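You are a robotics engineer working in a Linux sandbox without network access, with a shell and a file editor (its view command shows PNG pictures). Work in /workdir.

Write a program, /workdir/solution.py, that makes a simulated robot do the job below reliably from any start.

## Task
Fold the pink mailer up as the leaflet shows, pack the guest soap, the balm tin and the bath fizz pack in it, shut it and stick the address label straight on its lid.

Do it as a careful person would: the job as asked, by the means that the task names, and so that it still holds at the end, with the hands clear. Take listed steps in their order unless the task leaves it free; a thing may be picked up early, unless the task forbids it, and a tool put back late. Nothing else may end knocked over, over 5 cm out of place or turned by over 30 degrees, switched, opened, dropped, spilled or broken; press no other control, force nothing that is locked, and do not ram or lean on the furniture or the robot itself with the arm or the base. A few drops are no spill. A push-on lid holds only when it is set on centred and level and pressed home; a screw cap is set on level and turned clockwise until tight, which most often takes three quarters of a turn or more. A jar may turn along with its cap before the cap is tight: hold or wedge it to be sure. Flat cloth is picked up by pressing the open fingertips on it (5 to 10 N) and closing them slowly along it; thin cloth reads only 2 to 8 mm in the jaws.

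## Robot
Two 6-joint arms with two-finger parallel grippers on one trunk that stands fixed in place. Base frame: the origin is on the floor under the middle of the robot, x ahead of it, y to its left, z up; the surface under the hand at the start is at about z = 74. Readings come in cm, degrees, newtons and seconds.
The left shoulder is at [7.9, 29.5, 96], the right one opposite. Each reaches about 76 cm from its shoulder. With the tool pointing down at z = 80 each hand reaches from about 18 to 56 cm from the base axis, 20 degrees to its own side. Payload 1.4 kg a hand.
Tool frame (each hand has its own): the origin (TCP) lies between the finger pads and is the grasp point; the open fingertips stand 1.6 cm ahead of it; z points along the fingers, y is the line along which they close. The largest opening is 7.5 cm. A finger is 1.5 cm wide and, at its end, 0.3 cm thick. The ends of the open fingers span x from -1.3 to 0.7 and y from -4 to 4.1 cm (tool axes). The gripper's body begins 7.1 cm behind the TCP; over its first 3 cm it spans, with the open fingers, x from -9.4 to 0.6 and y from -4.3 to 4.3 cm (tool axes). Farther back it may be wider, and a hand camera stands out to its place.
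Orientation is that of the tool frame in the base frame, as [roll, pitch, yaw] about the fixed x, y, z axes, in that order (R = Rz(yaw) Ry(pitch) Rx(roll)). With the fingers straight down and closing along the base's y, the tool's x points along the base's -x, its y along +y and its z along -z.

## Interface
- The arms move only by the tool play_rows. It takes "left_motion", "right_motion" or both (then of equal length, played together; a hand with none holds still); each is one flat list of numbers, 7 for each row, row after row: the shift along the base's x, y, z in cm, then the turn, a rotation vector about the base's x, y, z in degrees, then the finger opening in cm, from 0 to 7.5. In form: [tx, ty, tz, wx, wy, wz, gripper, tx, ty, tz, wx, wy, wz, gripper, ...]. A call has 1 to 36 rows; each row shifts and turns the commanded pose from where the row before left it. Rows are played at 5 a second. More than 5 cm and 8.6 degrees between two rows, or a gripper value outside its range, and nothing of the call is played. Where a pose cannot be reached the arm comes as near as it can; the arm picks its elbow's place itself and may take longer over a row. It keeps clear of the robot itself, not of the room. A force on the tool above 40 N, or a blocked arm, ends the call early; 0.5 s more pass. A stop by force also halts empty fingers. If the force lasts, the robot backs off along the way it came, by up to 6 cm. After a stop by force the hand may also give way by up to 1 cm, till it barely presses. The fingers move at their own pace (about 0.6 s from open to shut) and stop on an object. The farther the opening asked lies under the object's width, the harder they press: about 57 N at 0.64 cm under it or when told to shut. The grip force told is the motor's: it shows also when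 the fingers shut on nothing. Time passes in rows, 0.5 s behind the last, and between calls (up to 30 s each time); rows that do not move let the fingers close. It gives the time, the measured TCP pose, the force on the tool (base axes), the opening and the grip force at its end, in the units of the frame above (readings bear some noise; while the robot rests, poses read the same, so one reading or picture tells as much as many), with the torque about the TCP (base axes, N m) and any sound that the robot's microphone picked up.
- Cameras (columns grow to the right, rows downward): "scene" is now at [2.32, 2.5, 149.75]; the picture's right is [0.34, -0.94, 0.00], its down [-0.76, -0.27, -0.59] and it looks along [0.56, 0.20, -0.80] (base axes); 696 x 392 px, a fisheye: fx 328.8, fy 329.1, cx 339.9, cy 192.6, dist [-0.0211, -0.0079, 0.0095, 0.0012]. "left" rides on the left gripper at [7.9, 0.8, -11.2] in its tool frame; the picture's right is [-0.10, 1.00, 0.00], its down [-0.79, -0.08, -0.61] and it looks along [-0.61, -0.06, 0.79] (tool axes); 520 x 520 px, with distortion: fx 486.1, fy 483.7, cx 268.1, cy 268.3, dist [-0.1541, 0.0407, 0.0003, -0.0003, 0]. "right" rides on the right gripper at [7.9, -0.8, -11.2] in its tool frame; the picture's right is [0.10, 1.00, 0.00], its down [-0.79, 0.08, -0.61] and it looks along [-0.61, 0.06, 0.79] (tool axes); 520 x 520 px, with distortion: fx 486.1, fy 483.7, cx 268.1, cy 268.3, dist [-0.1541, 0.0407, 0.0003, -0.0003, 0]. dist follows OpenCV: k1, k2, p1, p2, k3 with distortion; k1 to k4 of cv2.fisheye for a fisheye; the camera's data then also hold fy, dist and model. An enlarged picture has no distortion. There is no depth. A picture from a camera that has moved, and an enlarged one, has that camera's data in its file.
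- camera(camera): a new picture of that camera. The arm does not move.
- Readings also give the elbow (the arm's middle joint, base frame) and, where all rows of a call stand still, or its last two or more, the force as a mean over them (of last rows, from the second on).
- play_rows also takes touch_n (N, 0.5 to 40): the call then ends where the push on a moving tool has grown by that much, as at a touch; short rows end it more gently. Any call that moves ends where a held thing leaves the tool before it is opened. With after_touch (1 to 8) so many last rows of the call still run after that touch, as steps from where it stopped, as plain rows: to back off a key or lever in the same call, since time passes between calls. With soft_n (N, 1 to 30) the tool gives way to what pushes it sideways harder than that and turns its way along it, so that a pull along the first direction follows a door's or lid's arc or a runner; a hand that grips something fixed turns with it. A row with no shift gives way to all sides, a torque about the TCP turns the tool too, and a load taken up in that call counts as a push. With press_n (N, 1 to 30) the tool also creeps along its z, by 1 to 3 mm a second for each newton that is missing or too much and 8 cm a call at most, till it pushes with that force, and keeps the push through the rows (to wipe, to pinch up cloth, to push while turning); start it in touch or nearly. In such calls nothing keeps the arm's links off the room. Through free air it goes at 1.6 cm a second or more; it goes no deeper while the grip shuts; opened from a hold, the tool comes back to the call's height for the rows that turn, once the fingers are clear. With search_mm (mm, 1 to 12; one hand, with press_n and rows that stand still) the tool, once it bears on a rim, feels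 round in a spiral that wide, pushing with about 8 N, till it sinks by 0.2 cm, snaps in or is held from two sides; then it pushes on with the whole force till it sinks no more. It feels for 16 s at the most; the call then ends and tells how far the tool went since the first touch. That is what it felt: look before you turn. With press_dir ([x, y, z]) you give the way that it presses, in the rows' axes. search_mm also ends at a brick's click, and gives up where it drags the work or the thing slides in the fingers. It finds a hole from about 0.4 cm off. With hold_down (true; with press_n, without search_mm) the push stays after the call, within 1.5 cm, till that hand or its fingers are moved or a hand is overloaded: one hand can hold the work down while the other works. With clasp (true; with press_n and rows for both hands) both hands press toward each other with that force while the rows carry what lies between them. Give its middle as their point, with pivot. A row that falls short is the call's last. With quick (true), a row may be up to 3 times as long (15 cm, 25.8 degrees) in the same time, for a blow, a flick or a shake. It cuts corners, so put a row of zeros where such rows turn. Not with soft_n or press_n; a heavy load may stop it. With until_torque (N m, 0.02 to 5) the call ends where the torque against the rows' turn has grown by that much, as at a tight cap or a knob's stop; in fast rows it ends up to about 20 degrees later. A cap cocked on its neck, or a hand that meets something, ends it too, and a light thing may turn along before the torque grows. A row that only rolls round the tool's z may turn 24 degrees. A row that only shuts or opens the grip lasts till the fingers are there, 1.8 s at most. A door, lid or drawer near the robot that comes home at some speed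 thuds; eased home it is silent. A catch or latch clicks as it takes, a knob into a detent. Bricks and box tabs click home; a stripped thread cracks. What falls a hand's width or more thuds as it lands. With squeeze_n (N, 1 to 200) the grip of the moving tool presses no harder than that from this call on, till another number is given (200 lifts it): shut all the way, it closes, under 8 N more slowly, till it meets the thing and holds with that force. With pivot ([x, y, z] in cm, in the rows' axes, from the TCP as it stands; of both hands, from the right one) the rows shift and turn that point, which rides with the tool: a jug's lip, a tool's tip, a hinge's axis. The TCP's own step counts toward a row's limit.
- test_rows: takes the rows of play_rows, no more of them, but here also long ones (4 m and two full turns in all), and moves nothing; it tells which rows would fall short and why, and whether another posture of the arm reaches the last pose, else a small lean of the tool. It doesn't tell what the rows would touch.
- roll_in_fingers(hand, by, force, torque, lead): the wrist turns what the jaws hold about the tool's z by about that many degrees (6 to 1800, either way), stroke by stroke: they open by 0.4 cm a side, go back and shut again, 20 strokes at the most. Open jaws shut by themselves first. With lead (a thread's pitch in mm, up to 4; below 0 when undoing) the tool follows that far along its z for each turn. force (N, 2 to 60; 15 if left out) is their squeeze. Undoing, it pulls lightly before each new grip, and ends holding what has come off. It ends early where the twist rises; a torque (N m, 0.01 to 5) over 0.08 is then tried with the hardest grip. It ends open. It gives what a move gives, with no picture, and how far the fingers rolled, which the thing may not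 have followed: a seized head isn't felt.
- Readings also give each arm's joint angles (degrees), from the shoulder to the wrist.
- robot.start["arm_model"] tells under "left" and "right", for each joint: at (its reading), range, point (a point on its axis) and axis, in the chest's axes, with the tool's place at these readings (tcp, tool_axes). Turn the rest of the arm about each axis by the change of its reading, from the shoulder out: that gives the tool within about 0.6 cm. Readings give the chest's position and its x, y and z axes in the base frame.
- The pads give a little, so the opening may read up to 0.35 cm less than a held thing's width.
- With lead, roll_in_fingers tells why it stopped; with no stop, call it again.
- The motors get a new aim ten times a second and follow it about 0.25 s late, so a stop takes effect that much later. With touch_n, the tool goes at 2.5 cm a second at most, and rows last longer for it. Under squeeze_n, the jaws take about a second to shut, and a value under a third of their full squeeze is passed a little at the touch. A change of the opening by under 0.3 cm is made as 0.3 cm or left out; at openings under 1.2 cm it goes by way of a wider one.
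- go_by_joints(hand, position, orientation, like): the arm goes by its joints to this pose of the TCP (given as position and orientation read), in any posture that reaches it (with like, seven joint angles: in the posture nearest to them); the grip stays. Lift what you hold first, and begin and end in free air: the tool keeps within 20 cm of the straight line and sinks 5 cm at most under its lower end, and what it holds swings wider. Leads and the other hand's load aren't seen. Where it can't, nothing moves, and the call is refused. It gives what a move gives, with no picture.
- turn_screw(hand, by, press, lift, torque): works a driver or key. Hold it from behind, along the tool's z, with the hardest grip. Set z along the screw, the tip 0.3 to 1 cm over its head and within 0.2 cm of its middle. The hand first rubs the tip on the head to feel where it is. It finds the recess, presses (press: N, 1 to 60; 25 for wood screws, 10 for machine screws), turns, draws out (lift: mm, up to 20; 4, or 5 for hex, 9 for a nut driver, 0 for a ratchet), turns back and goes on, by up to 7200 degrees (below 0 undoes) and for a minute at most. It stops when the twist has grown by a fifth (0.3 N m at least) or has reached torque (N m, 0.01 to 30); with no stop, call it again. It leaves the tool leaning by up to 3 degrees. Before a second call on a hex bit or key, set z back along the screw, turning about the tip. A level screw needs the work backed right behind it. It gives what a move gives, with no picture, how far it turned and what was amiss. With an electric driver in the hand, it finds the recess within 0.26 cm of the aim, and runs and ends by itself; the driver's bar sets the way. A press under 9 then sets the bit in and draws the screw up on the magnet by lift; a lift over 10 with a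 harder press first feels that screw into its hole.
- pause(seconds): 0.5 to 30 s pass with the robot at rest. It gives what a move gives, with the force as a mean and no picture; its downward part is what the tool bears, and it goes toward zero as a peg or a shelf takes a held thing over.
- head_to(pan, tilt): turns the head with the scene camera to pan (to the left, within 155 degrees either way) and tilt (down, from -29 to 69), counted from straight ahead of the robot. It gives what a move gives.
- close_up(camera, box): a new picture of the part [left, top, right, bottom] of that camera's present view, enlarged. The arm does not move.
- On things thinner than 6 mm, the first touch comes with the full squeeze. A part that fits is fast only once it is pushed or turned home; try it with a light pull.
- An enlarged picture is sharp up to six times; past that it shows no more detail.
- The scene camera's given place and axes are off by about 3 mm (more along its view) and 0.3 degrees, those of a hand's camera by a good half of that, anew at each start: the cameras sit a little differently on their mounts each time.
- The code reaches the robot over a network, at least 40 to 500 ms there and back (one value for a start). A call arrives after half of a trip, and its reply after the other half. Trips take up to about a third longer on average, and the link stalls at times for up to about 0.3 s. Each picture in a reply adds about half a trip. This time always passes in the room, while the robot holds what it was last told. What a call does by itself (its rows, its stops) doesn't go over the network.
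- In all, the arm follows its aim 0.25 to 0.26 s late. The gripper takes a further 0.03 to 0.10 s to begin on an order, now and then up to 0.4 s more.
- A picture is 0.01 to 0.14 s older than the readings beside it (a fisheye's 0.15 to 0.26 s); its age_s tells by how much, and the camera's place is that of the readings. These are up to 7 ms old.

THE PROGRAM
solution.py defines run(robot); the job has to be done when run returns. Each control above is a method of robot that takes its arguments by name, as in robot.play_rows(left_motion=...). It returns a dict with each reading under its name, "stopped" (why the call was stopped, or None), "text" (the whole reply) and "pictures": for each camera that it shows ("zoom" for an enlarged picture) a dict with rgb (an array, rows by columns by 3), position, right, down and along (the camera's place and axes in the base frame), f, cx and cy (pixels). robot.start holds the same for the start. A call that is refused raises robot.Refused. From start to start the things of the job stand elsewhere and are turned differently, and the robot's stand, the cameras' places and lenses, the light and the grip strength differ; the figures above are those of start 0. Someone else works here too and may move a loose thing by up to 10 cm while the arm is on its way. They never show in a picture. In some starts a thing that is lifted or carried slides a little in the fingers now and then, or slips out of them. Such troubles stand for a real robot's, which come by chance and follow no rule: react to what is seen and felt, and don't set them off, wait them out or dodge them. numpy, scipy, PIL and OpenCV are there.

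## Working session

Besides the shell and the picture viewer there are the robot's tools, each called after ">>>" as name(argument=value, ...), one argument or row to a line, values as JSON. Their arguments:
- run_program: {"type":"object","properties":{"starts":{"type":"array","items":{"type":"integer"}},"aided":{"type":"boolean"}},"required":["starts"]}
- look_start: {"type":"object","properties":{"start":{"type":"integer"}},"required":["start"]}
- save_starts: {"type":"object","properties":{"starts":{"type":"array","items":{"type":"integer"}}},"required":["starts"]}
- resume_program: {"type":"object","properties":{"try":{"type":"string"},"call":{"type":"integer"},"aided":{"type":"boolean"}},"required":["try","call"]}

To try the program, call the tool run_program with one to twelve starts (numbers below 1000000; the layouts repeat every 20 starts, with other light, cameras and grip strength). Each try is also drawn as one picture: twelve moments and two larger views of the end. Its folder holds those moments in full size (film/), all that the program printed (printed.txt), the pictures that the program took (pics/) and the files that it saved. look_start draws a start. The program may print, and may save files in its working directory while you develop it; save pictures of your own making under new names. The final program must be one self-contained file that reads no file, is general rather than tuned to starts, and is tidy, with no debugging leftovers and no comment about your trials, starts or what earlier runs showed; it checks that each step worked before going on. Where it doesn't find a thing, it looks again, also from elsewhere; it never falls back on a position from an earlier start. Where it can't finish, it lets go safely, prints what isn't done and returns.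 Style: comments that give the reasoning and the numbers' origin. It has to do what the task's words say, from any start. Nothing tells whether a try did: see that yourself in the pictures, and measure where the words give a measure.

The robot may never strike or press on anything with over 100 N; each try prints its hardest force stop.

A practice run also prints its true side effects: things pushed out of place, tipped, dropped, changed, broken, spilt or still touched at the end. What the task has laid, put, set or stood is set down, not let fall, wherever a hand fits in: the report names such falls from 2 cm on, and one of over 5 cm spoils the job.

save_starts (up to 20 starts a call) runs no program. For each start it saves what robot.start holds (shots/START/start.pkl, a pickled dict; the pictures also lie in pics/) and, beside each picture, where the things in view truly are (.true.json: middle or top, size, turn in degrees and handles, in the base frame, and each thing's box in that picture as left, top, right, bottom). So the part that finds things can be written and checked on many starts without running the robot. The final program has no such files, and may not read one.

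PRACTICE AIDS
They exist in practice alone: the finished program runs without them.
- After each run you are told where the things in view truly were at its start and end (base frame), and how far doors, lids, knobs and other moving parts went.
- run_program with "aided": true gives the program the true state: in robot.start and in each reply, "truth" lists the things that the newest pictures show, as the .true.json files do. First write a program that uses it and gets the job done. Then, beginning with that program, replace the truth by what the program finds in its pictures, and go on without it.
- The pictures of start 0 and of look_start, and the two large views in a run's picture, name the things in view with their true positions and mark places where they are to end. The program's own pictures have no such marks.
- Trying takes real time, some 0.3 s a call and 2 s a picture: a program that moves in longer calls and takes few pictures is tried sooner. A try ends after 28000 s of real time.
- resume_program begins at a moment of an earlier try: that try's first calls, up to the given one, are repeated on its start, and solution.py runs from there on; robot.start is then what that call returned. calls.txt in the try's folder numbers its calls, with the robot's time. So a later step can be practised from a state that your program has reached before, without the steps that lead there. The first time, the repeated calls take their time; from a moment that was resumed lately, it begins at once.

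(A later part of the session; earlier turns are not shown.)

View /workdir/pics/m.png

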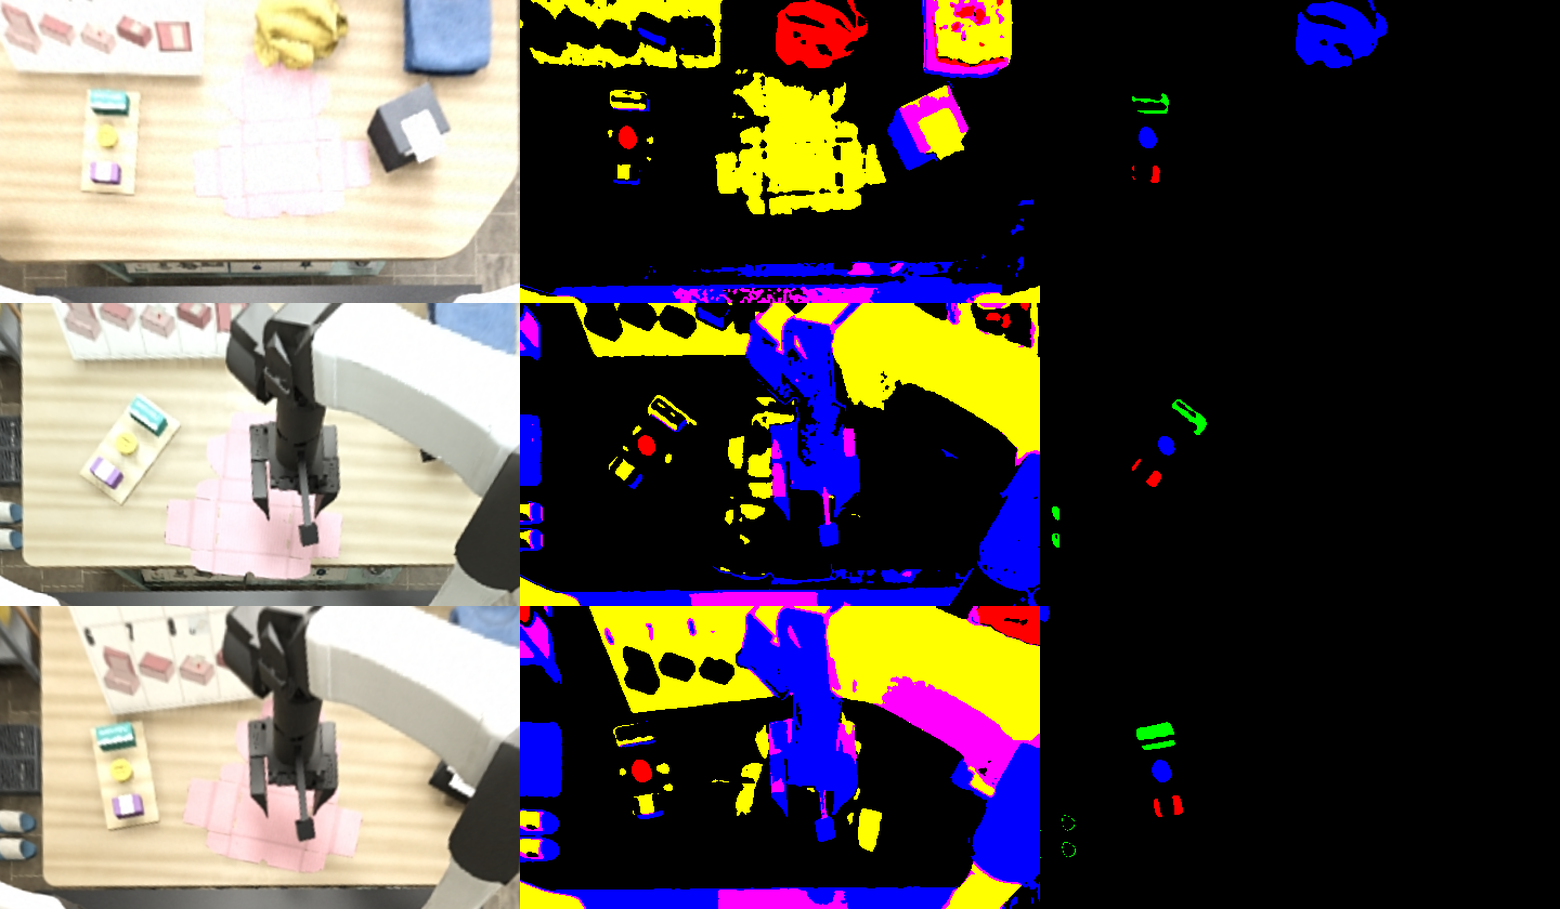

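```bash
cd /workdir && sed -n '/def gift_grip/,$p' dev/e_job.py
```

```text
    def gift_grip(self, name, place, turn=0, roll=0, lean=0):
        """The TCP pose on a gift, with the lower fingertip about 5 mm over what the gift lies on."""
        _, _, ahead, usual = BERTHS[name]
        R = jaws(180, usual + lean, roll)
        return place @ pose(rot(Z, turn)) @ tool((-ahead, 0, 0.55 + 3 * sind(abs(roll))), R, fingertip(R, X, 0))

    def take_gift(self, name, opening, *attitude):
        """The hand's own camera corrects the aim just before the grip, unless the box hides the gift. The squeeze is light, as the wrappers are."""
        arm, gift, (_, width, height) = self.arm["left"], self.places[name], GIFTS[name]
        T = self.gift_grip(name, gift, *attitude)
        self.go("left", TRAVEL, (raised(T, 7), opening), BRISK, raised(T, 3.5), rest=2)
        if not within(self.box, gift, 5.6, 8.8):
            gift = self.confirm("left", name, gift)
            T = self.gift_grip(name, gift, *attitude)
        self.things.pop(name)
        self.go("left", STEADY, raised(T, 2.7), rest=2)
        drift = T[:3, 1] * ((arm.now - arm.goal)[:3, 3] @ T[:3, 1])
        self.go("left", SLOW, pose(p=-0.7 * drift) @ T, rest=2)
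        self.expect(arm.now[2, 3] < T[2, 3] + 1.1, f"a finger came down on the {name}")
        # After a fall the gift may lie on its side.
        self.grasp("left", name, height - 0.4, width + 0.4, squeeze_n=12)
        self.laid -= {name}
        self.taken, self.in_hand = T, inv(arm.now) @ gift
        self.in_hand[1, 3] = (inv(T) @ gift)[1, 3]
        arm.carried = [apply(self.in_hand, BODIES[name])]
        self.go("left", STEADY, raised(T, 2), BRISK, raised(T, 4), rest=0)

    def lay_gift(self, name):
        """The gift may have slid in the fingers, so it is measured there. It is lowered, eased toward the back wall and set down."""
        arm = self.arm["left"]

        def berth():
            return self.box @ pose(p=(*BERTHS[name][:2], CARD))

        for _ in range(3):
            self.go("left", CARRY, raised(self.gift_grip(name, berth()), 7))
            if self.look() < 1:
                break
        self.expect(arm.width > 1, f"the {name} has slipped out of the fingers")
        foot = apply(inv(arm.now), self.confirm("left", name, arm.now @ self.in_hand)[:3, 3])
        T = tool(berth()[:3, 3], self.gift_grip(name, berth())[:3, :3], foot)
        snug = pose(p=1.5 * self.box[:3, 0]) @ T
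        self.go("left", STEADY, raised(T, 6), raised(T, 0.8), SLOW, raised(snug, 0.6), (snug, Push(-Z)), rest=2)
        self.expect(arm.now[2, 3] < T[2, 3] + 1, f"the {name} has landed on something")
        arm.carried, self.places[name], width = (), berth(), arm.width + 0.6
        self.laid |= {name}
        self.go("left", (arm.now, Push()), width, width, STEADY, raised(arm.now, 3), BRISK, raised(arm.now, 8), squeeze_n=200)

    def on_flap(self, spot, out, upright, force):
        """Gives the function that sets a finger on a flap of the upright lid, whose hinge is at spot. Its arguments: the finger's side, the
        fingertip's angle round the hinge, the hand's turn, the opening, the share of the force, the fingertip's distance from the hinge, how far the
        lid gives way and how far the force is turned."""
        axis = np.cross(out, -X)

        def step(finger, angle, turn, width, share, radius, bend=0, veer=0):
            point = fingertip(upright, finger, width)
            tip = apply(panel_poses(self.angles)["lid"], spot) - bend * X + radius * rot(axis, angle) @ out
            return self.at(tip, rot(axis, turn) @ upright, point), width, Push(share * self.box[:3, :3] @ rot(axis, veer) @ force, point)

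        return step

    def twist(self, hand, step, start, share, limit):
        """A push on a flap would bend the lid instead, so its crease is begun by a twist; then the outer finger pushes it past square."""
        turn = min(78, start + 10)
        self.approach(hand, step(X, start - 12, min(78, start + 24), 4, 0, 7.5))
        self.go(hand, STEADY, step(X, start - 35, turn, 4, 0, 3.4), step(X, start, turn, 0, 0, 2.8), 0, 0,
                *(step(X, angle, angle, 0, share, 2.8) for angle in np.linspace(min(78, start + 15), 78, 4)), step(X, 80, 78, 3, 0.8, 3), 3, rest=0)
        self.follow(hand, [step(X, angle, 78, 3, 1, 3) for angle in range(90, 123, 4)], limit=limit)

    def fold_wing(self, hand):
        """After the twist the wing rests at about 60 degrees. One finger then bends it on to 145 while the other backs the lid, which leaves it at
        85: between 83 and 101 it passes inside the side wall."""
        s, wing = SIDE[hand], hand + " wing"
        step = self.on_flap((17.2, s * 7.7, 0), s * Y, jaws(s * 90, 58), (0.5, -3.1 * s, 0))

        def poke(angle):
            turn, width, share, radius, bend = (np.interp(angle, (60, 80, 100, 120, 160), marks) for marks in (
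                (6, 0, 0, 0, 0), (5.5, 5.4, 4.8, 3.6, 2), (0.35, 0.75, 0.8, 1, 1), (3.4, 3.4, 3.1, 2.9, 2.9), (0, 0.4, 0.4, -0.2, 0)))
            return step(-X, angle, turn, width, share, radius, bend, min(0, angle - 99))

        if self.angles[wing] < 45:
            self.twist(hand, step, self.angles[wing], 0, 2.5)
            self.go(hand, 3, rest=10)
            self.go(hand, step(X, 70, 70, 3, 0, 3), step(X, 50, 60, 3, 0, 7), BRISK, step(-X, 40, 20, 6, 0, 7))
            self.angles[wing] = 60
            self.look(wing)
        else:
            self.go(hand, TRAVEL, step(-X, 40, 20, 6, 0, 7), rest=0)
        self.go(hand, step(-X, 48, 12, 6, 0, 3.4))
        self.follow(hand, [poke(angle) for angle in range(65, 143, 3)], stride=1.5, limit=2)
        self.angles[wing] = 143
        self.go(hand, SLOW, step(-X, 147, 0, 2.83, 0, 4.9), rest=20)
        self.go(hand, step(-X, 125, 0, OPEN, 0, 7.3), OPEN, BRISK, step(-X, 55, 0, OPEN, 0, 7.3))
        self.angles[wing] = 86
        self.look(wing)

    def on_ridge(self, lid, lean, width, force=0, depth=2, behind=0):
        """The left hand astride the lid's end, its far finger on the lid and its near one on the tuck."""
        upright = jaws(90, 48)
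        point = fingertip(upright, X, width)
        spot = apply(panel_poses({"back": 90, "lid": lid})["lid"], (21.96 - depth, 1.5, -CARD / 2 - behind))
        return self.at(spot, rot(-Y, lean) @ upright, point), width, Push(-force * Z, point)

    def fold_tuck(self):
        """The tuck would spring back too far to pass the front wall. So the right hand bends it, and the left takes it over while it is bent."""
        step, (left, right) = self.on_flap((21.96, -3.8, 0), Z, jaws(-90, 48), (1.3, 0, -4)), self.arm.values()

        def draw_back():
            back = pose(p=self.box[:3, :3] @ (-4, -2, 0.8)) @ about(apply(right.now, TIP), Y, 3) @ right.now
            self.go("right", (right.now, Push()), STEADY, reachable("right", back),
                    BRISK, reachable("right", pose(p=-6 * self.box[:3, 1]) @ raised(back, 3)), rest=0)
            self.park("right")

        self.twist("right", step, self.angles["tuck"], 1.2, 2)
        # The crease goes on yielding, and past 125 degrees the finger would slide off the tuck: ease the push.
        self.go("right", step(X, 122, 78, 3, 1.12, 3))
        self.angles["tuck"] = 107
        self.look("lid")
        if self.angles["lid"] > 25 or not 13 < apply(right.now, TIP + right.push[3:])[2] - self.table < 16.2:
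            draw_back()
            raise Failed("the tuck is not held bent")
        astride = partial(self.on_ridge, self.angles["lid"], 0)
        self.go("left", TRAVEL, astride(4.9, 0, -4, 2), STEADY, astride(4.9, 0, 0.9, 2),
                SLOW, astride(4.4, 0, 1.2, 1), astride(3.8, 1, 2, 0.4), self.on_ridge(2, 0, 2.9, 1.5))
        self.expect((left.now - left.goal)[2, 3] < 1.2 and left.width < 3.4, "the fingers are not astride the lid's end")
        draw_back()
        self.angles["tuck"] = 127
        self.look("lid")

    def close(self):
        """Swing the lid down with the tuck held in. Once the tuck's end is behind the front wall, the near finger draws out."""
        self.fold_tuck()
        step = self.on_ridge
        self.go("left", SLOW, step(2, 0, 2.9, 1.5), STEADY, *(step(lid, lid, 2.9, 1.8 + lid / 70) for lid in range(10, 61, 10)),
                SLOW, step(66, 61, 3.1, 2.6), step(71, 58, 3.4, 2.6))
        self.angles.update(back=90, lid=90, tuck=89)
        self.go("left", SLOW, step(73, 42, 4.2, 2.6), step(75, 22, 4.6, 3), rest=0)
        self.press_home()

    def press_lid(self):
        """Press down a lid whose tuck is already behind the front wall."""
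        self.approach("left", self.on_ridge(45, 22, 4.6))
        self.go("left", STEADY, self.on_ridge(70, 22, 4.6), rest=0)
        self.press_home()

    def press_home(self):
        self.go("left", SLOW, self.on_ridge(90, 15, 4.6, 4), self.on_ridge(90, 15, 4.6, 12), rest=5)
        self.let_go("left", raised(self.arm["left"].now, 12))
        self.park("left")

    def is_shut(self):
        """From above, a lid that is ajar looks much like a shut one, so the left camera looks from the side. A loose tuck creeps out within 3 s."""
        if self.angles["lid"] > 45:
            self.look("lid", "tuck")
        if self.angles["lid"] > 45:
            self.angles.update(lid=90, tuck=89)
            self.go("left", TRAVEL, (self.at((0, 14, 9), jaws(90, 42)), OPEN), rest=3)
            likeness = Likeness(self.hand_view("left"), self.wood["left"], self.arm["left"].parts[:4])
            self.angles["lid"] = max(range(90, 0, -3), key=lambda lid: likeness.score(self.box, self.angles | {"lid": lid}))
            print('   lid', self.angles["lid"])  #dev
            self.park("left")
        return self.angles["lid"] > 83

    def swivel(self, turn):
        """Turn the shut box to the left. Pushed at the left end of its back wall, it turns about a point 4 cm right of its middle."""
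        R, pivot = jaws(95, 30), (0, -4.3, 0)
        behind = self.at((7.5, 7, 3), R)
        self.approach("left", (raised(behind, 6), 0))
        self.go("left", STEADY, behind, *(self.box @ about(pivot, Z, angle) @ tool((5.7, 7, 3), R) for angle in np.linspace(0, turn, 4)))
        self.box = self.box @ about(pivot, Z, turn)
        self.go("left", self.at((7.5, 7, 3), R), BRISK, self.at((7.5, 7, 9), R), rest=0)
        self.park("left")
        self.look()

    def take_label(self, grip, pitch):
        """Pinch the label's free end by its faces and peel it upward. A steep hand first scoops the end up with one finger."""
        def held(u, z):
            return label @ pose(p=(u, 0, z)) @ pitched(grip, pitch)

        def under(u, z, width):
            return label @ tool((u, 1, z), R, fingertip(R, -X, width)), width

        label, R = self.places[LABEL], pitched(grip, pitch)[:3, :3]
        if pitch < 60:
            self.go("right", TRAVEL, (held(-1 - 4.5 * cosd(pitch), 4.5 * sind(pitch)), 3.4), rest=2)
            self.go("right", STEADY, held(-2, 0.2), SLOW, held(0, 0.2), rest=2)
            self.go("right", (held(0, 0.3), 1.2), 0, 0, 0, SLOW, held(0, 2), rest=0)
        else:
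            self.go("right", TRAVEL, under(-5, 6, 7.4), STEADY, under(-5.3, 0, 7.4), SLOW, under(-4.7, -1.8, 7.4), rest=2)
            self.go("right", SLOW, under(-3.9, -1.1, 7.4), under(-3.3, 0.5, 6), under(-2.5, 0.6, 2), under(-2.3, 0.4, 1.2), 0, 0, 0, rest=0)
        self.go("right", SLOW, held(0.7, 4), held(0.7, 7), BRISK, held(0.7, 10))

    def press_label(self, u, camera=80):
        """The left fingertips press on the label, so far behind its middle."""
        R = jaws(camera, 45)
        point = fingertip(R, X, 0)
        self.land("left", self.box @ LABEL_SPOT @ tool((u, 0, 0), R, point), 2, Push(-7 * Z, point))

    def smooth_label(self):
        self.press_label(-2.2)
        self.let_go("left", raised(self.arm["left"].now, 8))
        self.park("left")

    def stick_label(self, grip, pitch):
        """The head checks how the label sits in the fingers. Its far end is laid down first, and the left hand presses on it while the right lets go
        and draws out."""
        arm, skew, low = self.arm["right"], np.eye(4), np.interp(-grip[0, 0], (0.35, 0.7), (5, 17))

        def held(rise, z=0):
            return spot @ pose(p=(7.5 - 7.5 * cosd(rise), 0, 7.5 * sind(rise) + z)) @ pitched(inv(skew) @ grip, pitch)

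        def hover():
            self.go("right", CARRY, raised(self.box @ LABEL_SPOT, 12) @ pitched(grip, 14), rest=3)

        self.look()
        unhidden, aside = self.box, arm.goal
        hover()
        # The arm now hides much of the box. If that seems to have moved, the arm goes aside for a clear look.
        if self.look(behind=[apply(arm.now @ inv(grip), BODIES[LABEL] * 1.3)]) < 0.7:
            self.box = unhidden
        else:
            self.go("right", CARRY, aside)
            self.look()
            hover()
        spot = self.box @ LABEL_SPOT
        # The label droops by about 7 degrees.
        expected = arm.now @ inv(grip) @ about((-1.5, 0, 0), Y, 7)
        if (seen := self.seen_at("scene", LABEL, expected)) is not None:
            skew = inv(expected) @ seen
        elif self.seen_at("scene", LABEL, self.places[LABEL]) is not None:
            self.label_held = None
            raise Failed("the label has stayed on its feeder")
        self.go("right", STEADY, held(pitch, 3), SLOW, held(pitch, 1.5), *map(held, np.linspace(pitch, low, 4)))
        self.label_held = None
        self.press_label(2.5, np.interp(grip[1, 2], (-0.7, 0.1), (50, 100)))
        self.go("right", SLOW, (held(low, 0.3), 1.4), 1.4, pose(p=-4.2 * spot[:3, 0]) @ held(low, 0.3), rest=0)
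        self.let_go("left", raised(self.arm["left"].now, 7))
        self.park("left")
        self.go("right", BRISK, raised(arm.goal, 3), rest=0)
        self.park("right")
```

```bash
cd /workdir && sed -n '1,/def gift_grip/p' dev/e_job.py
```

```text
# ---- The steps -------------------------------------------------------------------------------------------------------------------------------------

# The middle of the pads in tool axes.
PAD = np.array([-0.5, 0, 0.3])
# The moment (N cm) that bends 1 cm of crease, from the force readings.
CREASE = 1.35
# For each gift: u and v of its place, which leaves room for the fingers and for the tuck behind the front wall; how far before its middle it is
# gripped; and the hand's lean, which keeps the fingers off the lid and the front wall.
BERTHS = {"guest soap": (2.6, -2.2, 0.9, 44), "bath fizz pack": (0.5, 3.6, 0.7, 34), TIN: (-1.7, -2.2, 0, 28)}
# A hold on a side wall (u, z, lean) that is over the gifts and clear of a folded wing.
BEFORE_WING = -1.5, 4.4, 44
# As on the leaflet: the long side from front to back, 2 cm right of the lid's middle.
LABEL_SPOT = pose(p=(0, -1.9, 5.4))


def cosd(deg):
    return np.cos(np.radians(deg))


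def sind(deg):
    return np.sin(np.radians(deg))


def jaws(camera, lean=0, roll=0):
    """Tool axes: from fingers straight down with the camera toward that heading, the hand leans to the camera's side
    (the pads keep their planes) and rolls to the left of it (one fingertip rises over the other)."""
    return rot(Z, camera) @ rot(X, -roll) @ rot(Y, lean) @ np.diag([1., -1, -1])


def fingertip(R, toward, width):
    """The lowest corner of the fingertip that lies toward a direction, on its pad."""
    return np.array([-np.clip(4 * R[2, 0], -0.6, 0.6), np.sign(R[:, 1] @ toward) * width / 2, 1.6])


def side_panels(hand):
    return hand + " outer", hand + " top", hand + " inner"


def raised(T, by):
    return pose(p=by * Z) @ T


def label_grip(side, turn):
    """The tool's place on the flat label, turned from its length, with the camera to one side."""
    return tool((-3, 0, 0), rot(Z, turn) @ np.c_[side * Y, side * Z, X])


def pitched(grip, pitch):
    """The same grip with the label's end bent up."""
    return about((-3, 0, 0), Y, pitch) @ grip


class Steps(Watch):
    """The single steps. Their places follow from the panels' outlines, with about 1 cm of clearance for the arms' errors."""

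    def expect(self, condition, complaint):
        if not condition:
            raise Failed(complaint)

    def at(self, p, R, point=TIP):
        """The TCP pose for a place and tool axes that are given in the mailer's frame."""
        return self.box @ tool(p, R, point)

    def land(self, hand, T, width, push):
        """Set the fingertips down at T. The last 6 mm are made by the push alone, so that it comes out right wherever they touch."""
        rise = jacobian(hand, ik(hand, T)[0], TIP + push.force[3:])[2]
        hover = Push(0.006 / (rise @ np.radians(rise / STIFFNESS)) * Z, TIP + push.force[3:])
        self.approach(hand, (raised(T, 7), width))
        self.go(hand, BRISK, (raised(T, 0.7), hover), SLOW, T, width, Push(), push)

    def hold(self, hand, u, v, R, force, against=0):
        """Pin the base to the table with shut fingertips; 20 N keep it there while a crease is bent."""
        point, self.holder = fingertip(R, X, 0), hand
        self.land(hand, self.at((u, v, CARD), R, point), 0, Push(self.box[:3, :3] @ (-against, 0, -force), point))

    def grasp(self, hand, what, thinnest, thickest, rest=3, **how):
        self.go(hand, 0, rest=rest, **how)
        self.expect(thinnest <= self.arm[hand].width <= thickest, f"the {what} is not in the fingers")

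    def let_go(self, hand, *path):
        """Take the push off where the hand really is, so that it does not flick the card, and leave."""
        now = self.arm[hand].now
        self.go(hand, (raised(now, 0.3), Push()), BRISK, raised(now, 2), *path)

    def follow(self, hand, path, stride=1.5, limit=5.0):
        """Push along a path of (pose, opening, push). The wrist yields by about 1 cm for each newton, so the hand goes
        by strides from where it has really got to, and adds force while it lags. Gives the index that it has reached."""
        arm = self.arm[hand]
        spots = np.array([apply(T, push.point) for T, _, push in path])
        run = np.r_[0, np.cumsum(np.linalg.norm(np.diff(spots, axis=0), axis=1))]
        reached, aimed, extra, last = 0, 0, 0.0, len(path) - 1
        for _ in range(5 + int(1.6 * run[-1] / stride)):
            T, width, push = path[aimed]
            along = unit(push.force[:3])
            self.go(hand, (T, width, Push(push.force[:3] + extra * along, push.point)), speed=8, rest=0)
            tip = apply(arm.now, push.point)
            reached = np.linalg.norm(spots - tip, axis=1).argmin()
            lag = (spots[aimed] - tip) @ along
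            if aimed == last and (lag < 0.4 or extra > 2):
                return last
            extra = np.clip((extra if lag > 0.2 else min(extra, extra / 2)) + lag, -0.8 * np.linalg.norm(push.force[:3]), limit)
            aimed = max(aimed, min(last, np.searchsorted(run, run[reached] + stride)))
        return reached

    def drag(self, goal, spots, heading):
        """Both hands press on the flat blank and slide it toward goal. It clings to the table as much as to the fingertips,
        so it follows only 60% of their way; after 8 cm they would leave their panels."""
        starts = apply(self.box, [(*spot, CARD) for spot in spots])
        whole = np.linalg.norm(apply(goal @ inv(self.box), starts) - starts, axis=1).max()
        goal, paths = blend(self.box, goal, 1 / np.ceil(whole / 8)), {}
        for hand, start, end in zip(HANDS, starts, apply(goal @ inv(self.box), starts)):
            R, way = jaws(SIDE[hand] * heading, np.interp(start[0], (25, 55), (15, 40))), (end - start) / 0.6
            point = fingertip(R, X, 0)
            self.land(hand, tool(start - 0.2 * way, R, point), 2, Push(-7 * Z, point))
            start[2] = max(start[2], apply(self.arm[hand].now, point)[2])
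            paths[hand] = [Pace(max(2, np.linalg.norm(way) / 2)), (tool(start - 0.2 * way, R, point), Push(3.3 * unit(way) - 7 * Z, point)),
                           tool(start + 0.8 * way, R, point)]
        self.move(paths, rest=2)
        self.box = goal
        self.move({hand: [(raised(arm.now, 0.3), Push()), BRISK, raised(arm.now, 7)] for hand, arm in self.arm.items()}, rest=0)
        self.park(*HANDS)
        self.look()

    def lay_back(self, hand, heading, start, end, v):
        """Pinch a cloth at (start, v), lift it and lay it back at (end, v), while the other hand keeps the blank from going along. So far out, the
        hand has to lean nearly flat."""
        def over(u, z, tilt):
            return self.at((u, v, z), aim(heading, tilt), point)

        s, other, point = SIDE[hand], OTHER[hand], fingertip(aim(heading, 46), X, 0)
        self.hold(other, 0, -5 * s, jaws(-100 * s, 36), 18)
        self.land(hand, over(start, 0.5, 46), 7, Push(-6 * Z, point))
        self.go(hand, *range(6, -1, -1), 0, STEADY, (over(start + 1, 6, 49), Push()), rest=0)
        self.go(hand, STEADY, (over(end, 7, 62), Push(2 * self.box[:3, 0])), (over(end, 4.8, 62), Push()),
                OPEN, OPEN, OPEN, over(end, 12, 62), rest=0)
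        self.let_go(other, raised(self.arm[other].now, 7))
        self.park(*HANDS)
        self.look()

    def flick(self, hand, spot, out, R, turns):
        """Crease a flat flap: a fingertip on the table is drawn against the cut edge and takes it up by friction.
        turns gives the angles to reach; its last panel bears the spot."""
        point, panel = fingertip(R, out, 4.2), list(turns)[-1]

        def step(share):
            F = panel_poses({name: share * angle for name, angle in turns.items()})[panel]
            return self.at(apply(F, (*spot, -CARD / 2) - 0.2 * out), R, point), Push((self.box @ F)[:3, :3] @ (share * Z - 5 * out), point)

        T, push = step(0)
        wide = fingertip(R, out, 6.6)
        self.land(hand, self.at((*spot, 0) + out, R, wide), 6.6, Push(-4.5 * Z, wide))
        self.go(hand, (T, 4.2, Push(push.force[:3] - 4.5 * Z, point)), 4.2, rest=0)
        self.go(hand, Pace(4), push, *map(step, np.linspace(0.12, 1, 8)), rest=2)
        self.go(hand, STEADY, (raised(step(0.85)[0], 1.5), Push()), rest=0)

    def sweep(self, hand, hinge, out, span, attitude, start, end):
        """Fold a raised flap right over: the outer finger's pad raises it by its edge, then the fingertip presses it down.
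        For each angle of the flap, attitude gives the tool's axes, the opening and how far the fingertip reaches past the edge."""
        def spoke(angle):
            return out * cosd(angle) + Z * sind(angle)

        def step(angle):
            R, width, overlap = attitude(angle)
            point, length, slope = fingertip(R, out, width), 5.35, 90 - np.degrees(np.arcsin(abs(R[2, 1])))
            square = max(angle, min(80, slope + 10))
            tip = length * spoke(angle) - overlap * spoke(max(angle, slope)) + CARD * angle / 180 * Z
            lever = np.interp(angle, (slope - 10, slope + 10), (length, 3.75)) * cosd(square - angle)
            return self.at(hinge + tip, R, point), width, Push(self.box[:3, :3] @ spoke(square + 90) * CREASE * span / lever, point)

        self.follow(hand, [step(angle) for angle in np.arange(start, end + 1, 2.0)])

    def fold_back_ear(self, hand):
        """Bend a back ear over to 170 degrees, from where it springs back to upright. It then serves as the mailer's handle."""
        s, other, ear = SIDE[hand], OTHER[hand], hand + " back ear"
        R = jaws(180, 4, -8 * s)
        point = fingertip(R, s * Y, 2.6)
        self.hold(other, 2.8, -7 * s, jaws(-90 * s, 36), 20)
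        if self.angles[ear] < 20:
            self.flick(hand, (8, s * 13.8), s * Y, R, {ear: 70})
        self.go(hand, TRAVEL, (self.at((8, s * 14.7, 7.3), R, point), 2.6), STEADY, self.at((8, s * 14.7, 0.8), R, point), rest=0)
        self.sweep(hand, (8.0, s * 8.48, 0), s * Y, 4.85, lambda angle: (R, 2.6, np.interp(angle, (20, 45, 90), (1.3, 2.2, 1.6))), 22, 170)
        self.let_go(hand, raised(self.arm[hand].goal, 8))
        self.angles[ear] = 92
        self.let_go(other, self.at((1.5, -9 * s, 9), jaws(-100 * s, 25)))
        self.park(*HANDS)
        self.look(ear)

    def stroke(self, hand, place, stay=False):
        """The hand takes its upright back ear, turns the back wall up with it as far as the hand can lean, and sets the mailer down at place. With
        stay it keeps holding the wall upright; else it eases the wall back to where the crease rests."""
        start, wall, ear, arm = self.box, self.angles["back"], hand + " back ear", self.arm[hand]

        def ear_pose(box, angle):
            return box @ panel_poses({"back": angle, ear: 90})[ear]

        def grasp(lean):
            return self.at(apply(ear_pose(np.eye(4), wall), (min(8.7, 7.4 + wall / 25), 12.4 * SIDE[hand], 0)), jaws(180, lean), PAD)

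        def carried(angle, height, share=1):
            # While the wall is low, it reaches far back with lid and tuck (21 cm), so the mailer keeps short of its place.
            short = pose(p=21 * min(0, cosd(36) - cosd(angle)) * X) @ place
            return raised(ear_pose(blend(start, short, min(1, share)), angle) @ grip, height)

        def swung(swing, beyond=0):
            return place @ pose(p=beyond * X) @ about((5.65, 8.48 * SIDE[hand], 0), Z, swing * SIDE[hand])

        def upright(angle, *swing):
            return ear_pose(swung(*swing), angle) @ grip

        lean = max(-12, wall - 48) if stay else -12
        while ik(hand, grasp(lean))[1] < 5 and lean < 15:
            lean += 2
        self.approach(hand, (raised(grasp(lean + 12), 4.5), 3.5))
        self.go(hand, STEADY, raised(grasp(lean + 8), 2), grasp(lean), rest=2)
        self.grasp(hand, ear, 0.1, 0.6)
        grip = inv(ear_pose(start, wall)) @ arm.now
        top = min(wall + 50 - lean, 86)
        self.go(hand, STEADY, *(carried(angle, 1.0, (angle - wall) / 40) for angle in np.linspace(wall + 5, top, 6)))
        if stay:
            self.box, self.angles["back"], self.holder = swung(-4), 87, hand
            # The ear is a hinge, so a mailer that is carried forward trails askew: going beyond the place and back leaves about 4 degrees.
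            # The swing takes up the ear's play and leaves the hand turned outward, clear of the other wrist.
            beyond = np.clip(0.4 * (inv(start) @ place)[0, 3], 0, 3)
            self.go(hand, STEADY, raised(upright(88, 7, beyond), 0.5), raised(upright(90, -5), 0.5),
                    (upright(93, -5), Push(-12 * Z, PAD)), (upright(87, -5), Push(-8 * Z, PAD)))
        else:
            self.angles["back"] = rest = 0.54 * top - 9
            self.go(hand, STEADY, *(carried(angle, 0.5) for angle in np.linspace(top, rest, 4)))
            self.box = arm.goal @ inv(ear_pose(pose(p=0.5 * Z), rest) @ grip)
            self.go(hand, 3.5, raised(arm.goal, 3))
        self.look("back")
        self.expect(not stay or self.angles["back"] > 76, "the ear has turned in the fingers")

    def lower_back(self, hand):
        """Ease the back wall to its rest before its ear is let go: if it springs back, the lid's swing tips the mailer over."""
        held = inv(self.box) @ self.arm[hand].now
        way = (self.box @ pose(p=-turn / 15 * X) @ about((5.65, 0, 0), Y, turn) @ held for turn in range(9, 46, 9))
        self.go(hand, (self.box @ held, Push()), STEADY, *(T for T in way if ik(hand, T)[1] > 2))
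        self.box = self.box @ pose(p=-3 * X)
        self.angles["back"] = 42

    def fold_front(self, hand):
        """A press on the half-raised lid rocks the mailer, so that a finger gets under the front wall. The wall is bent till its ears meet the table,
        and is kept there for some seconds, as a crease sets with time."""
        s, other = SIDE[hand], OTHER[hand]
        leaning, hinge = jaws(-120 * s, 40, 15 * s), np.array([-5.65, 3.7 * s, 0])

        def attitude(angle):
            # The jaws stay 3 cm open, or the wall's edge would jam against the inner finger.
            lean, roll, width, overlap = (np.interp(angle, (20, 50, 95, 135), marks) for marks in
                                          ((14, 14, 24, 34), (29, 29, 22, 22), (5, 5, 3.6, 3.1), (1.3, 2.2, 2.1, 1.6)))
            return jaws(87 * s, lean, roll * s), width, overlap

        def on_lid(change):
            lid = panel_poses({"back": self.angles["back"] + change})["lid"]
            return self.at(apply(lid, (14.5, -2 * s, CARD / 2)), leaning, fingertip(leaning, X, 0))

        def under(u, z):
            R, width, _ = attitude(0)
            return self.at((u, hinge[1], z), R, fingertip(R, -X, width)), width

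        way = self.at((-11, 15 * s, 9), jaws(90 * s, 25, 8 * s)), under(-11.5, 6), STEADY, under(-11.5, 3)
        if self.angles["front"] < 18:
            self.approach(other, (raised(on_lid(20), 5), 0))
            self.go(other, BRISK, on_lid(10), SLOW, on_lid(-13))
            self.go(hand, TRAVEL, *way, under(-9.4, 0.8))
            self.go(other, SLOW, on_lid(5), rest=0)
            self.hold(other, 2.2, -0.3 * s, leaning, 24, 2.5)
        else:
            self.hold(other, 2.2, -0.3 * s, leaning, 24, 2.5)
            self.go(hand, TRAVEL, *way, under(-11.5, 1.2))
        self.sweep(hand, hinge, -X, 17.2, attitude, max(22, self.angles["front"] - 15), 140)
        arm = self.arm[hand]
        for rest in (2, 2, 4, 18):
            self.go(hand, (arm.now, Push(self.box[:3, :3] @ (9, 0, -17), TIP + arm.push[3:])), rest=rest)
        self.let_go(hand, raised(self.arm[hand].goal, 7))
        self.angles.update({"front": 85, "left front ear": -14, "right front ear": -14})
        self.park(hand)
        self.let_go(other, raised(self.arm[other].now, 9))
        self.park(other)
        self.look("front", "left front ear", "right front ear", "back")

    def fold_front_ear(self, hand):
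        """Shut fingertips sweep the ear round its upright crease, almost flat against the wall. The push leaves the wall leaning out a little."""
        s, other = SIDE[hand], OTHER[hand]
        hinge, first, last = np.array([-5.65, s * 8.48, 1.8]), pose(jaws(110 * s, 32, -8 * s)), pose(jaws(100 * s, 45, -6 * s))

        def step(angle):
            spoke, across = np.array([sind(angle), s * cosd(angle), 0]), np.array([cosd(angle), -s * sind(angle), 0])
            R, radius = blend(first, last, np.clip(angle / 160, 0, 1))[:3, :3], np.interp(angle, (40, 110), (4.1, 3.4))
            force = np.interp(angle, (-25, 10), (0.1, 1)) * CREASE * 4.85 / radius
            return self.at(hinge + radius * spoke - 0.7 * across, R), 0, Push(self.box[:3, :3] @ across * force)

        self.hold(other, -3.6, -4.3 * s, jaws(-100 * s, 30, -2 * s), 22)
        ahead = self.at((-11.3, 12.4 * s, 1.8), first[:3, :3])
        self.go(hand, TRAVEL, (raised(ahead, 6), 0), STEADY, ahead, rest=0)
        self.follow(hand, [step(angle) for angle in np.arange(-25, 177, 3.0)], stride=2.5, limit=2)
        self.angles.update({hand + " front ear": 92, "front": 76})
        self.go(hand, (step(165)[0], Push()), *(step(angle)[0] for angle in (140, 110, 70)), BRISK, raised(step(70)[0], 7))
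        self.let_go(other, raised(self.arm[other].now, 9))
        self.park(*HANDS)
        self.look("front", hand + " front ear")

    def stand_front(self, hand):
        """Push the front wall upright: its ears have to stand inside the side walls' creases."""
        s, other = SIDE[hand], OTHER[hand]
        R = jaws(100 * s, 38)
        self.hold(other, -1, -3.5 * s, jaws(-100 * s, 32), 20)
        self.go(hand, TRAVEL, (self.at((-9.5, 6 * s, 9), R), 0), BRISK, self.at((-9.5, 4 * s, 4), R), STEADY,
                (self.at((-6, 4 * s, 4), R), Push(5 * self.box[:3, 0])), rest=4)
        self.go(hand, (self.at((-8.5, 4 * s, 4.3), R), Push()), BRISK, self.at((-8.5, 8 * s, 10), R), rest=0)
        self.angles["front"] = 87
        self.let_go(other, raised(self.arm[other].now, 9))
        self.park(*HANDS)
        self.look("front")

    def hold_wall(self, hand, u=-0.5, z=2.8, lean=39):
        """Hold the box by a rolled side wall (three layers of card) and press it on the table."""
        T = self.at((u, SIDE[hand] * 8.48, z), jaws(180, lean), PAD)
        self.approach(hand, (raised(T, 6), 3.4))
        self.go(hand, BRISK, T)
        self.grasp(hand, "side wall", 0.5, 1.3)
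        self.holder = hand
        self.go(hand, Push(-12 * Z, PAD))
        self.look()

    def leave(self, hand, width=4):
        """Take the push off, open the fingers and rise."""
        arm = self.arm[hand]
        self.go(hand, (arm.now, Push()), width, width, BRISK, reachable(hand, raised(arm.now, 6)), squeeze_n=200)

    def release(self):
        self.leave(self.holder)
        self.park(*HANDS)
        self.look()

    def astride(self, hand, out, z, roll, width, inward=0, up=0):
        """The hand astride its side wall: the inner fingertip's place, the outward roll, the opening and the push."""
        s = SIDE[hand]
        R = jaws(180, 38, -s * roll)
        point = fingertip(R, -s * Y, width)
        return self.at((-0.1, s * out, z), R, point), width, Push(self.box[:3, :3] @ (0, -s * inward, up), point)

    def roll_over(self, hand):
        """The holder tilts the mailer so that a finger gets under the side's end. One sweep, up, inward over the ears and down, then bends its three
        creases. The marks are arguments of astride; the second set takes up a side that has sprung half open."""
        s, other, step = SIDE[hand], OTHER[hand], partial(self.astride, hand)
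        holder = self.arm[other]
        held, before, flat = holder.goal, holder.now, self.angles[hand + " outer"] < 25
        self.angles.update(zip(side_panels(hand), (49, 51, 61)))
        if flat:
            self.go(hand, TRAVEL, step(21.5, 8, 15, 0), BRISK, step(22, 2.5, 25, 0))
            self.go(other, self.box @ about((0, -9 * s, 0), X, 8 * s) @ inv(self.box) @ held)
            self.go(hand, step(20.5, 1.7, 28, 0), step(18.3, 1.7, 28, 0))
            self.move({other: [held], hand: [step(18, 1.7, 28, 0, 1.5, 0.5)]})
            self.box = pose(p=(holder.now - before)[:3, 3] * (1, 1, 0)) @ self.box
            marks = [(17.6, 1.9, 28, 0, 1, 1.2), (15.5, 4.2, 28, 0, 1.3, 1.1), (12.5, 6.8, 25, 2, 1.4, 0.4), (9.6, 7.8, 22, 4, 2.5, -0.3),
                     (7.2, 8, 20, 5, 3, -1.5), (5.4, 7.2, 18, 5.2, 2.2, -2.6), (4.7, 5.7, 15, 5, 1.2, -3.2)]
        else:
            self.go(hand, TRAVEL, step(13, 12, 25, 5), BRISK, step(12, 5.8, 35, 5))
            marks = [(11, 5.8, 35, 5, 1, 0), (7.3, 6.4, 35, 5.2, 2, -0.3), (5, 6.1, 29, 5.2, 2.3, -1.3), (4.7, 5.4, 20, 5, 1.2, -3.2)]
        marks = np.array(marks + [(4.7, 4, 12, 4.5, 0.3, -3.5), (5.4, 2.6, 7, 3.7, -0.3, -3.5), (6.2, 1.8, 1, 2.9, -0.8, -3.3)])
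        self.follow(hand, [step(*(a + t * (b - a))) for a, b in zip(marks, marks[1:]) for t in np.linspace(0.125, 1, 8)], stride=2.5, limit=2)
        self.expect(apply(self.arm[hand].now, TIP)[2] < self.table + 3.5, "the inner wall has not gone down")

    def seat_tabs(self, hand):
        """The slots have only 1 mm of play. A light squeeze brings the tabs over them, and the pads, sliding down the wall, drag them in.
        Where they jam on the base before that, a hard squeeze forces them on, and the next round finds the crease easier."""
        arm, step, clicks = self.arm[hand], partial(self.astride, hand), self.clicks
        for _ in range(4):
            self.go(hand, step(7, 1.8, 0, 2), SLOW, step(8.5, 1.9, 0, 0), rest=6, squeeze_n=12)
            self.expect(arm.width > 0.5, "the side wall is not in the fingers")
            self.go(hand, SLOW, step(8.5, 1.6, 0, 0, 0, -9), step(8.5, 1, 0, 0, 0, -18), rest=2)
            if self.clicks == clicks:
                self.go(hand, 0, rest=6, squeeze_n=200)
            self.go(hand, (arm.now, Push()), 2.6, 2.6, squeeze_n=200, rest=0)
            if self.clicks > clicks:
                break
            self.go(hand, step(6.2, 1.8, 0, 2.9), rest=3)
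        self.leave(hand, 2.6)
        self.park(hand)
        self.expect(self.clicks > clicks, "the tabs did not click")
        self.angles.update(zip(side_panels(hand), (90, 80, 100)))

    def nudge_ear(self, hand, u):
        """Push an ear that has strayed outward back past its place; it springs back to about square."""
        R = jaws(100 * SIDE[hand], 38)
        first, *way = (self.at((u, v * SIDE[hand], z), R) for v, z in ((14.5, 8), (14.5, 1.8), (7.8, 1.8), (12, 1.8), (12, 8)))
        self.go(hand, TRAVEL, (first, 0), BRISK, *way, rest=0)

    def roll_side(self, hand):
        """Roll a side wall, from whatever state it is in, over two ears that stand square."""
        self.expect(self.rolled or self.angles["front"] > 79, "the front wall leans out")
        if self.angles[hand + " outer"] < 25:
            ears = {hand + " front ear": -2.5, hand + " back ear": 2.5}
            self.park(hand)
            self.look(*ears)
            for ear, u in ears.items():
                if self.angles[ear] < 77:
                    self.nudge_ear(hand, u)
                self.angles[ear] = 88
        if self.angles[hand + " outer"] < 72:
            self.roll_over(hand)
        else:
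            self.go(hand, TRAVEL, self.astride(hand, 6.5, 8, 0, 4), STEADY, self.astride(hand, 6.5, 1.8, 0, 4), rest=0)
        self.seat_tabs(hand)
        self.rolled += (hand,)
        self.angles.update(front=88.5, back=88.5)
        self.look()

    def shift(self, hand, place, play=1.5):
        """The hand that holds a wall sets the box elsewhere."""
        arm = self.arm[hand]
        if apart(self.box, place) > play:
            T = place @ inv(self.box) @ arm.goal
            self.go(hand, (raised(arm.goal, 0.5), Push()), BRISK, raised(T, 0.5), STEADY, T, Push(-12 * Z, PAD))
            self.box = place
            self.look()

    def gift_grip(self, name, place, turn=0, roll=0, lean=0):
```

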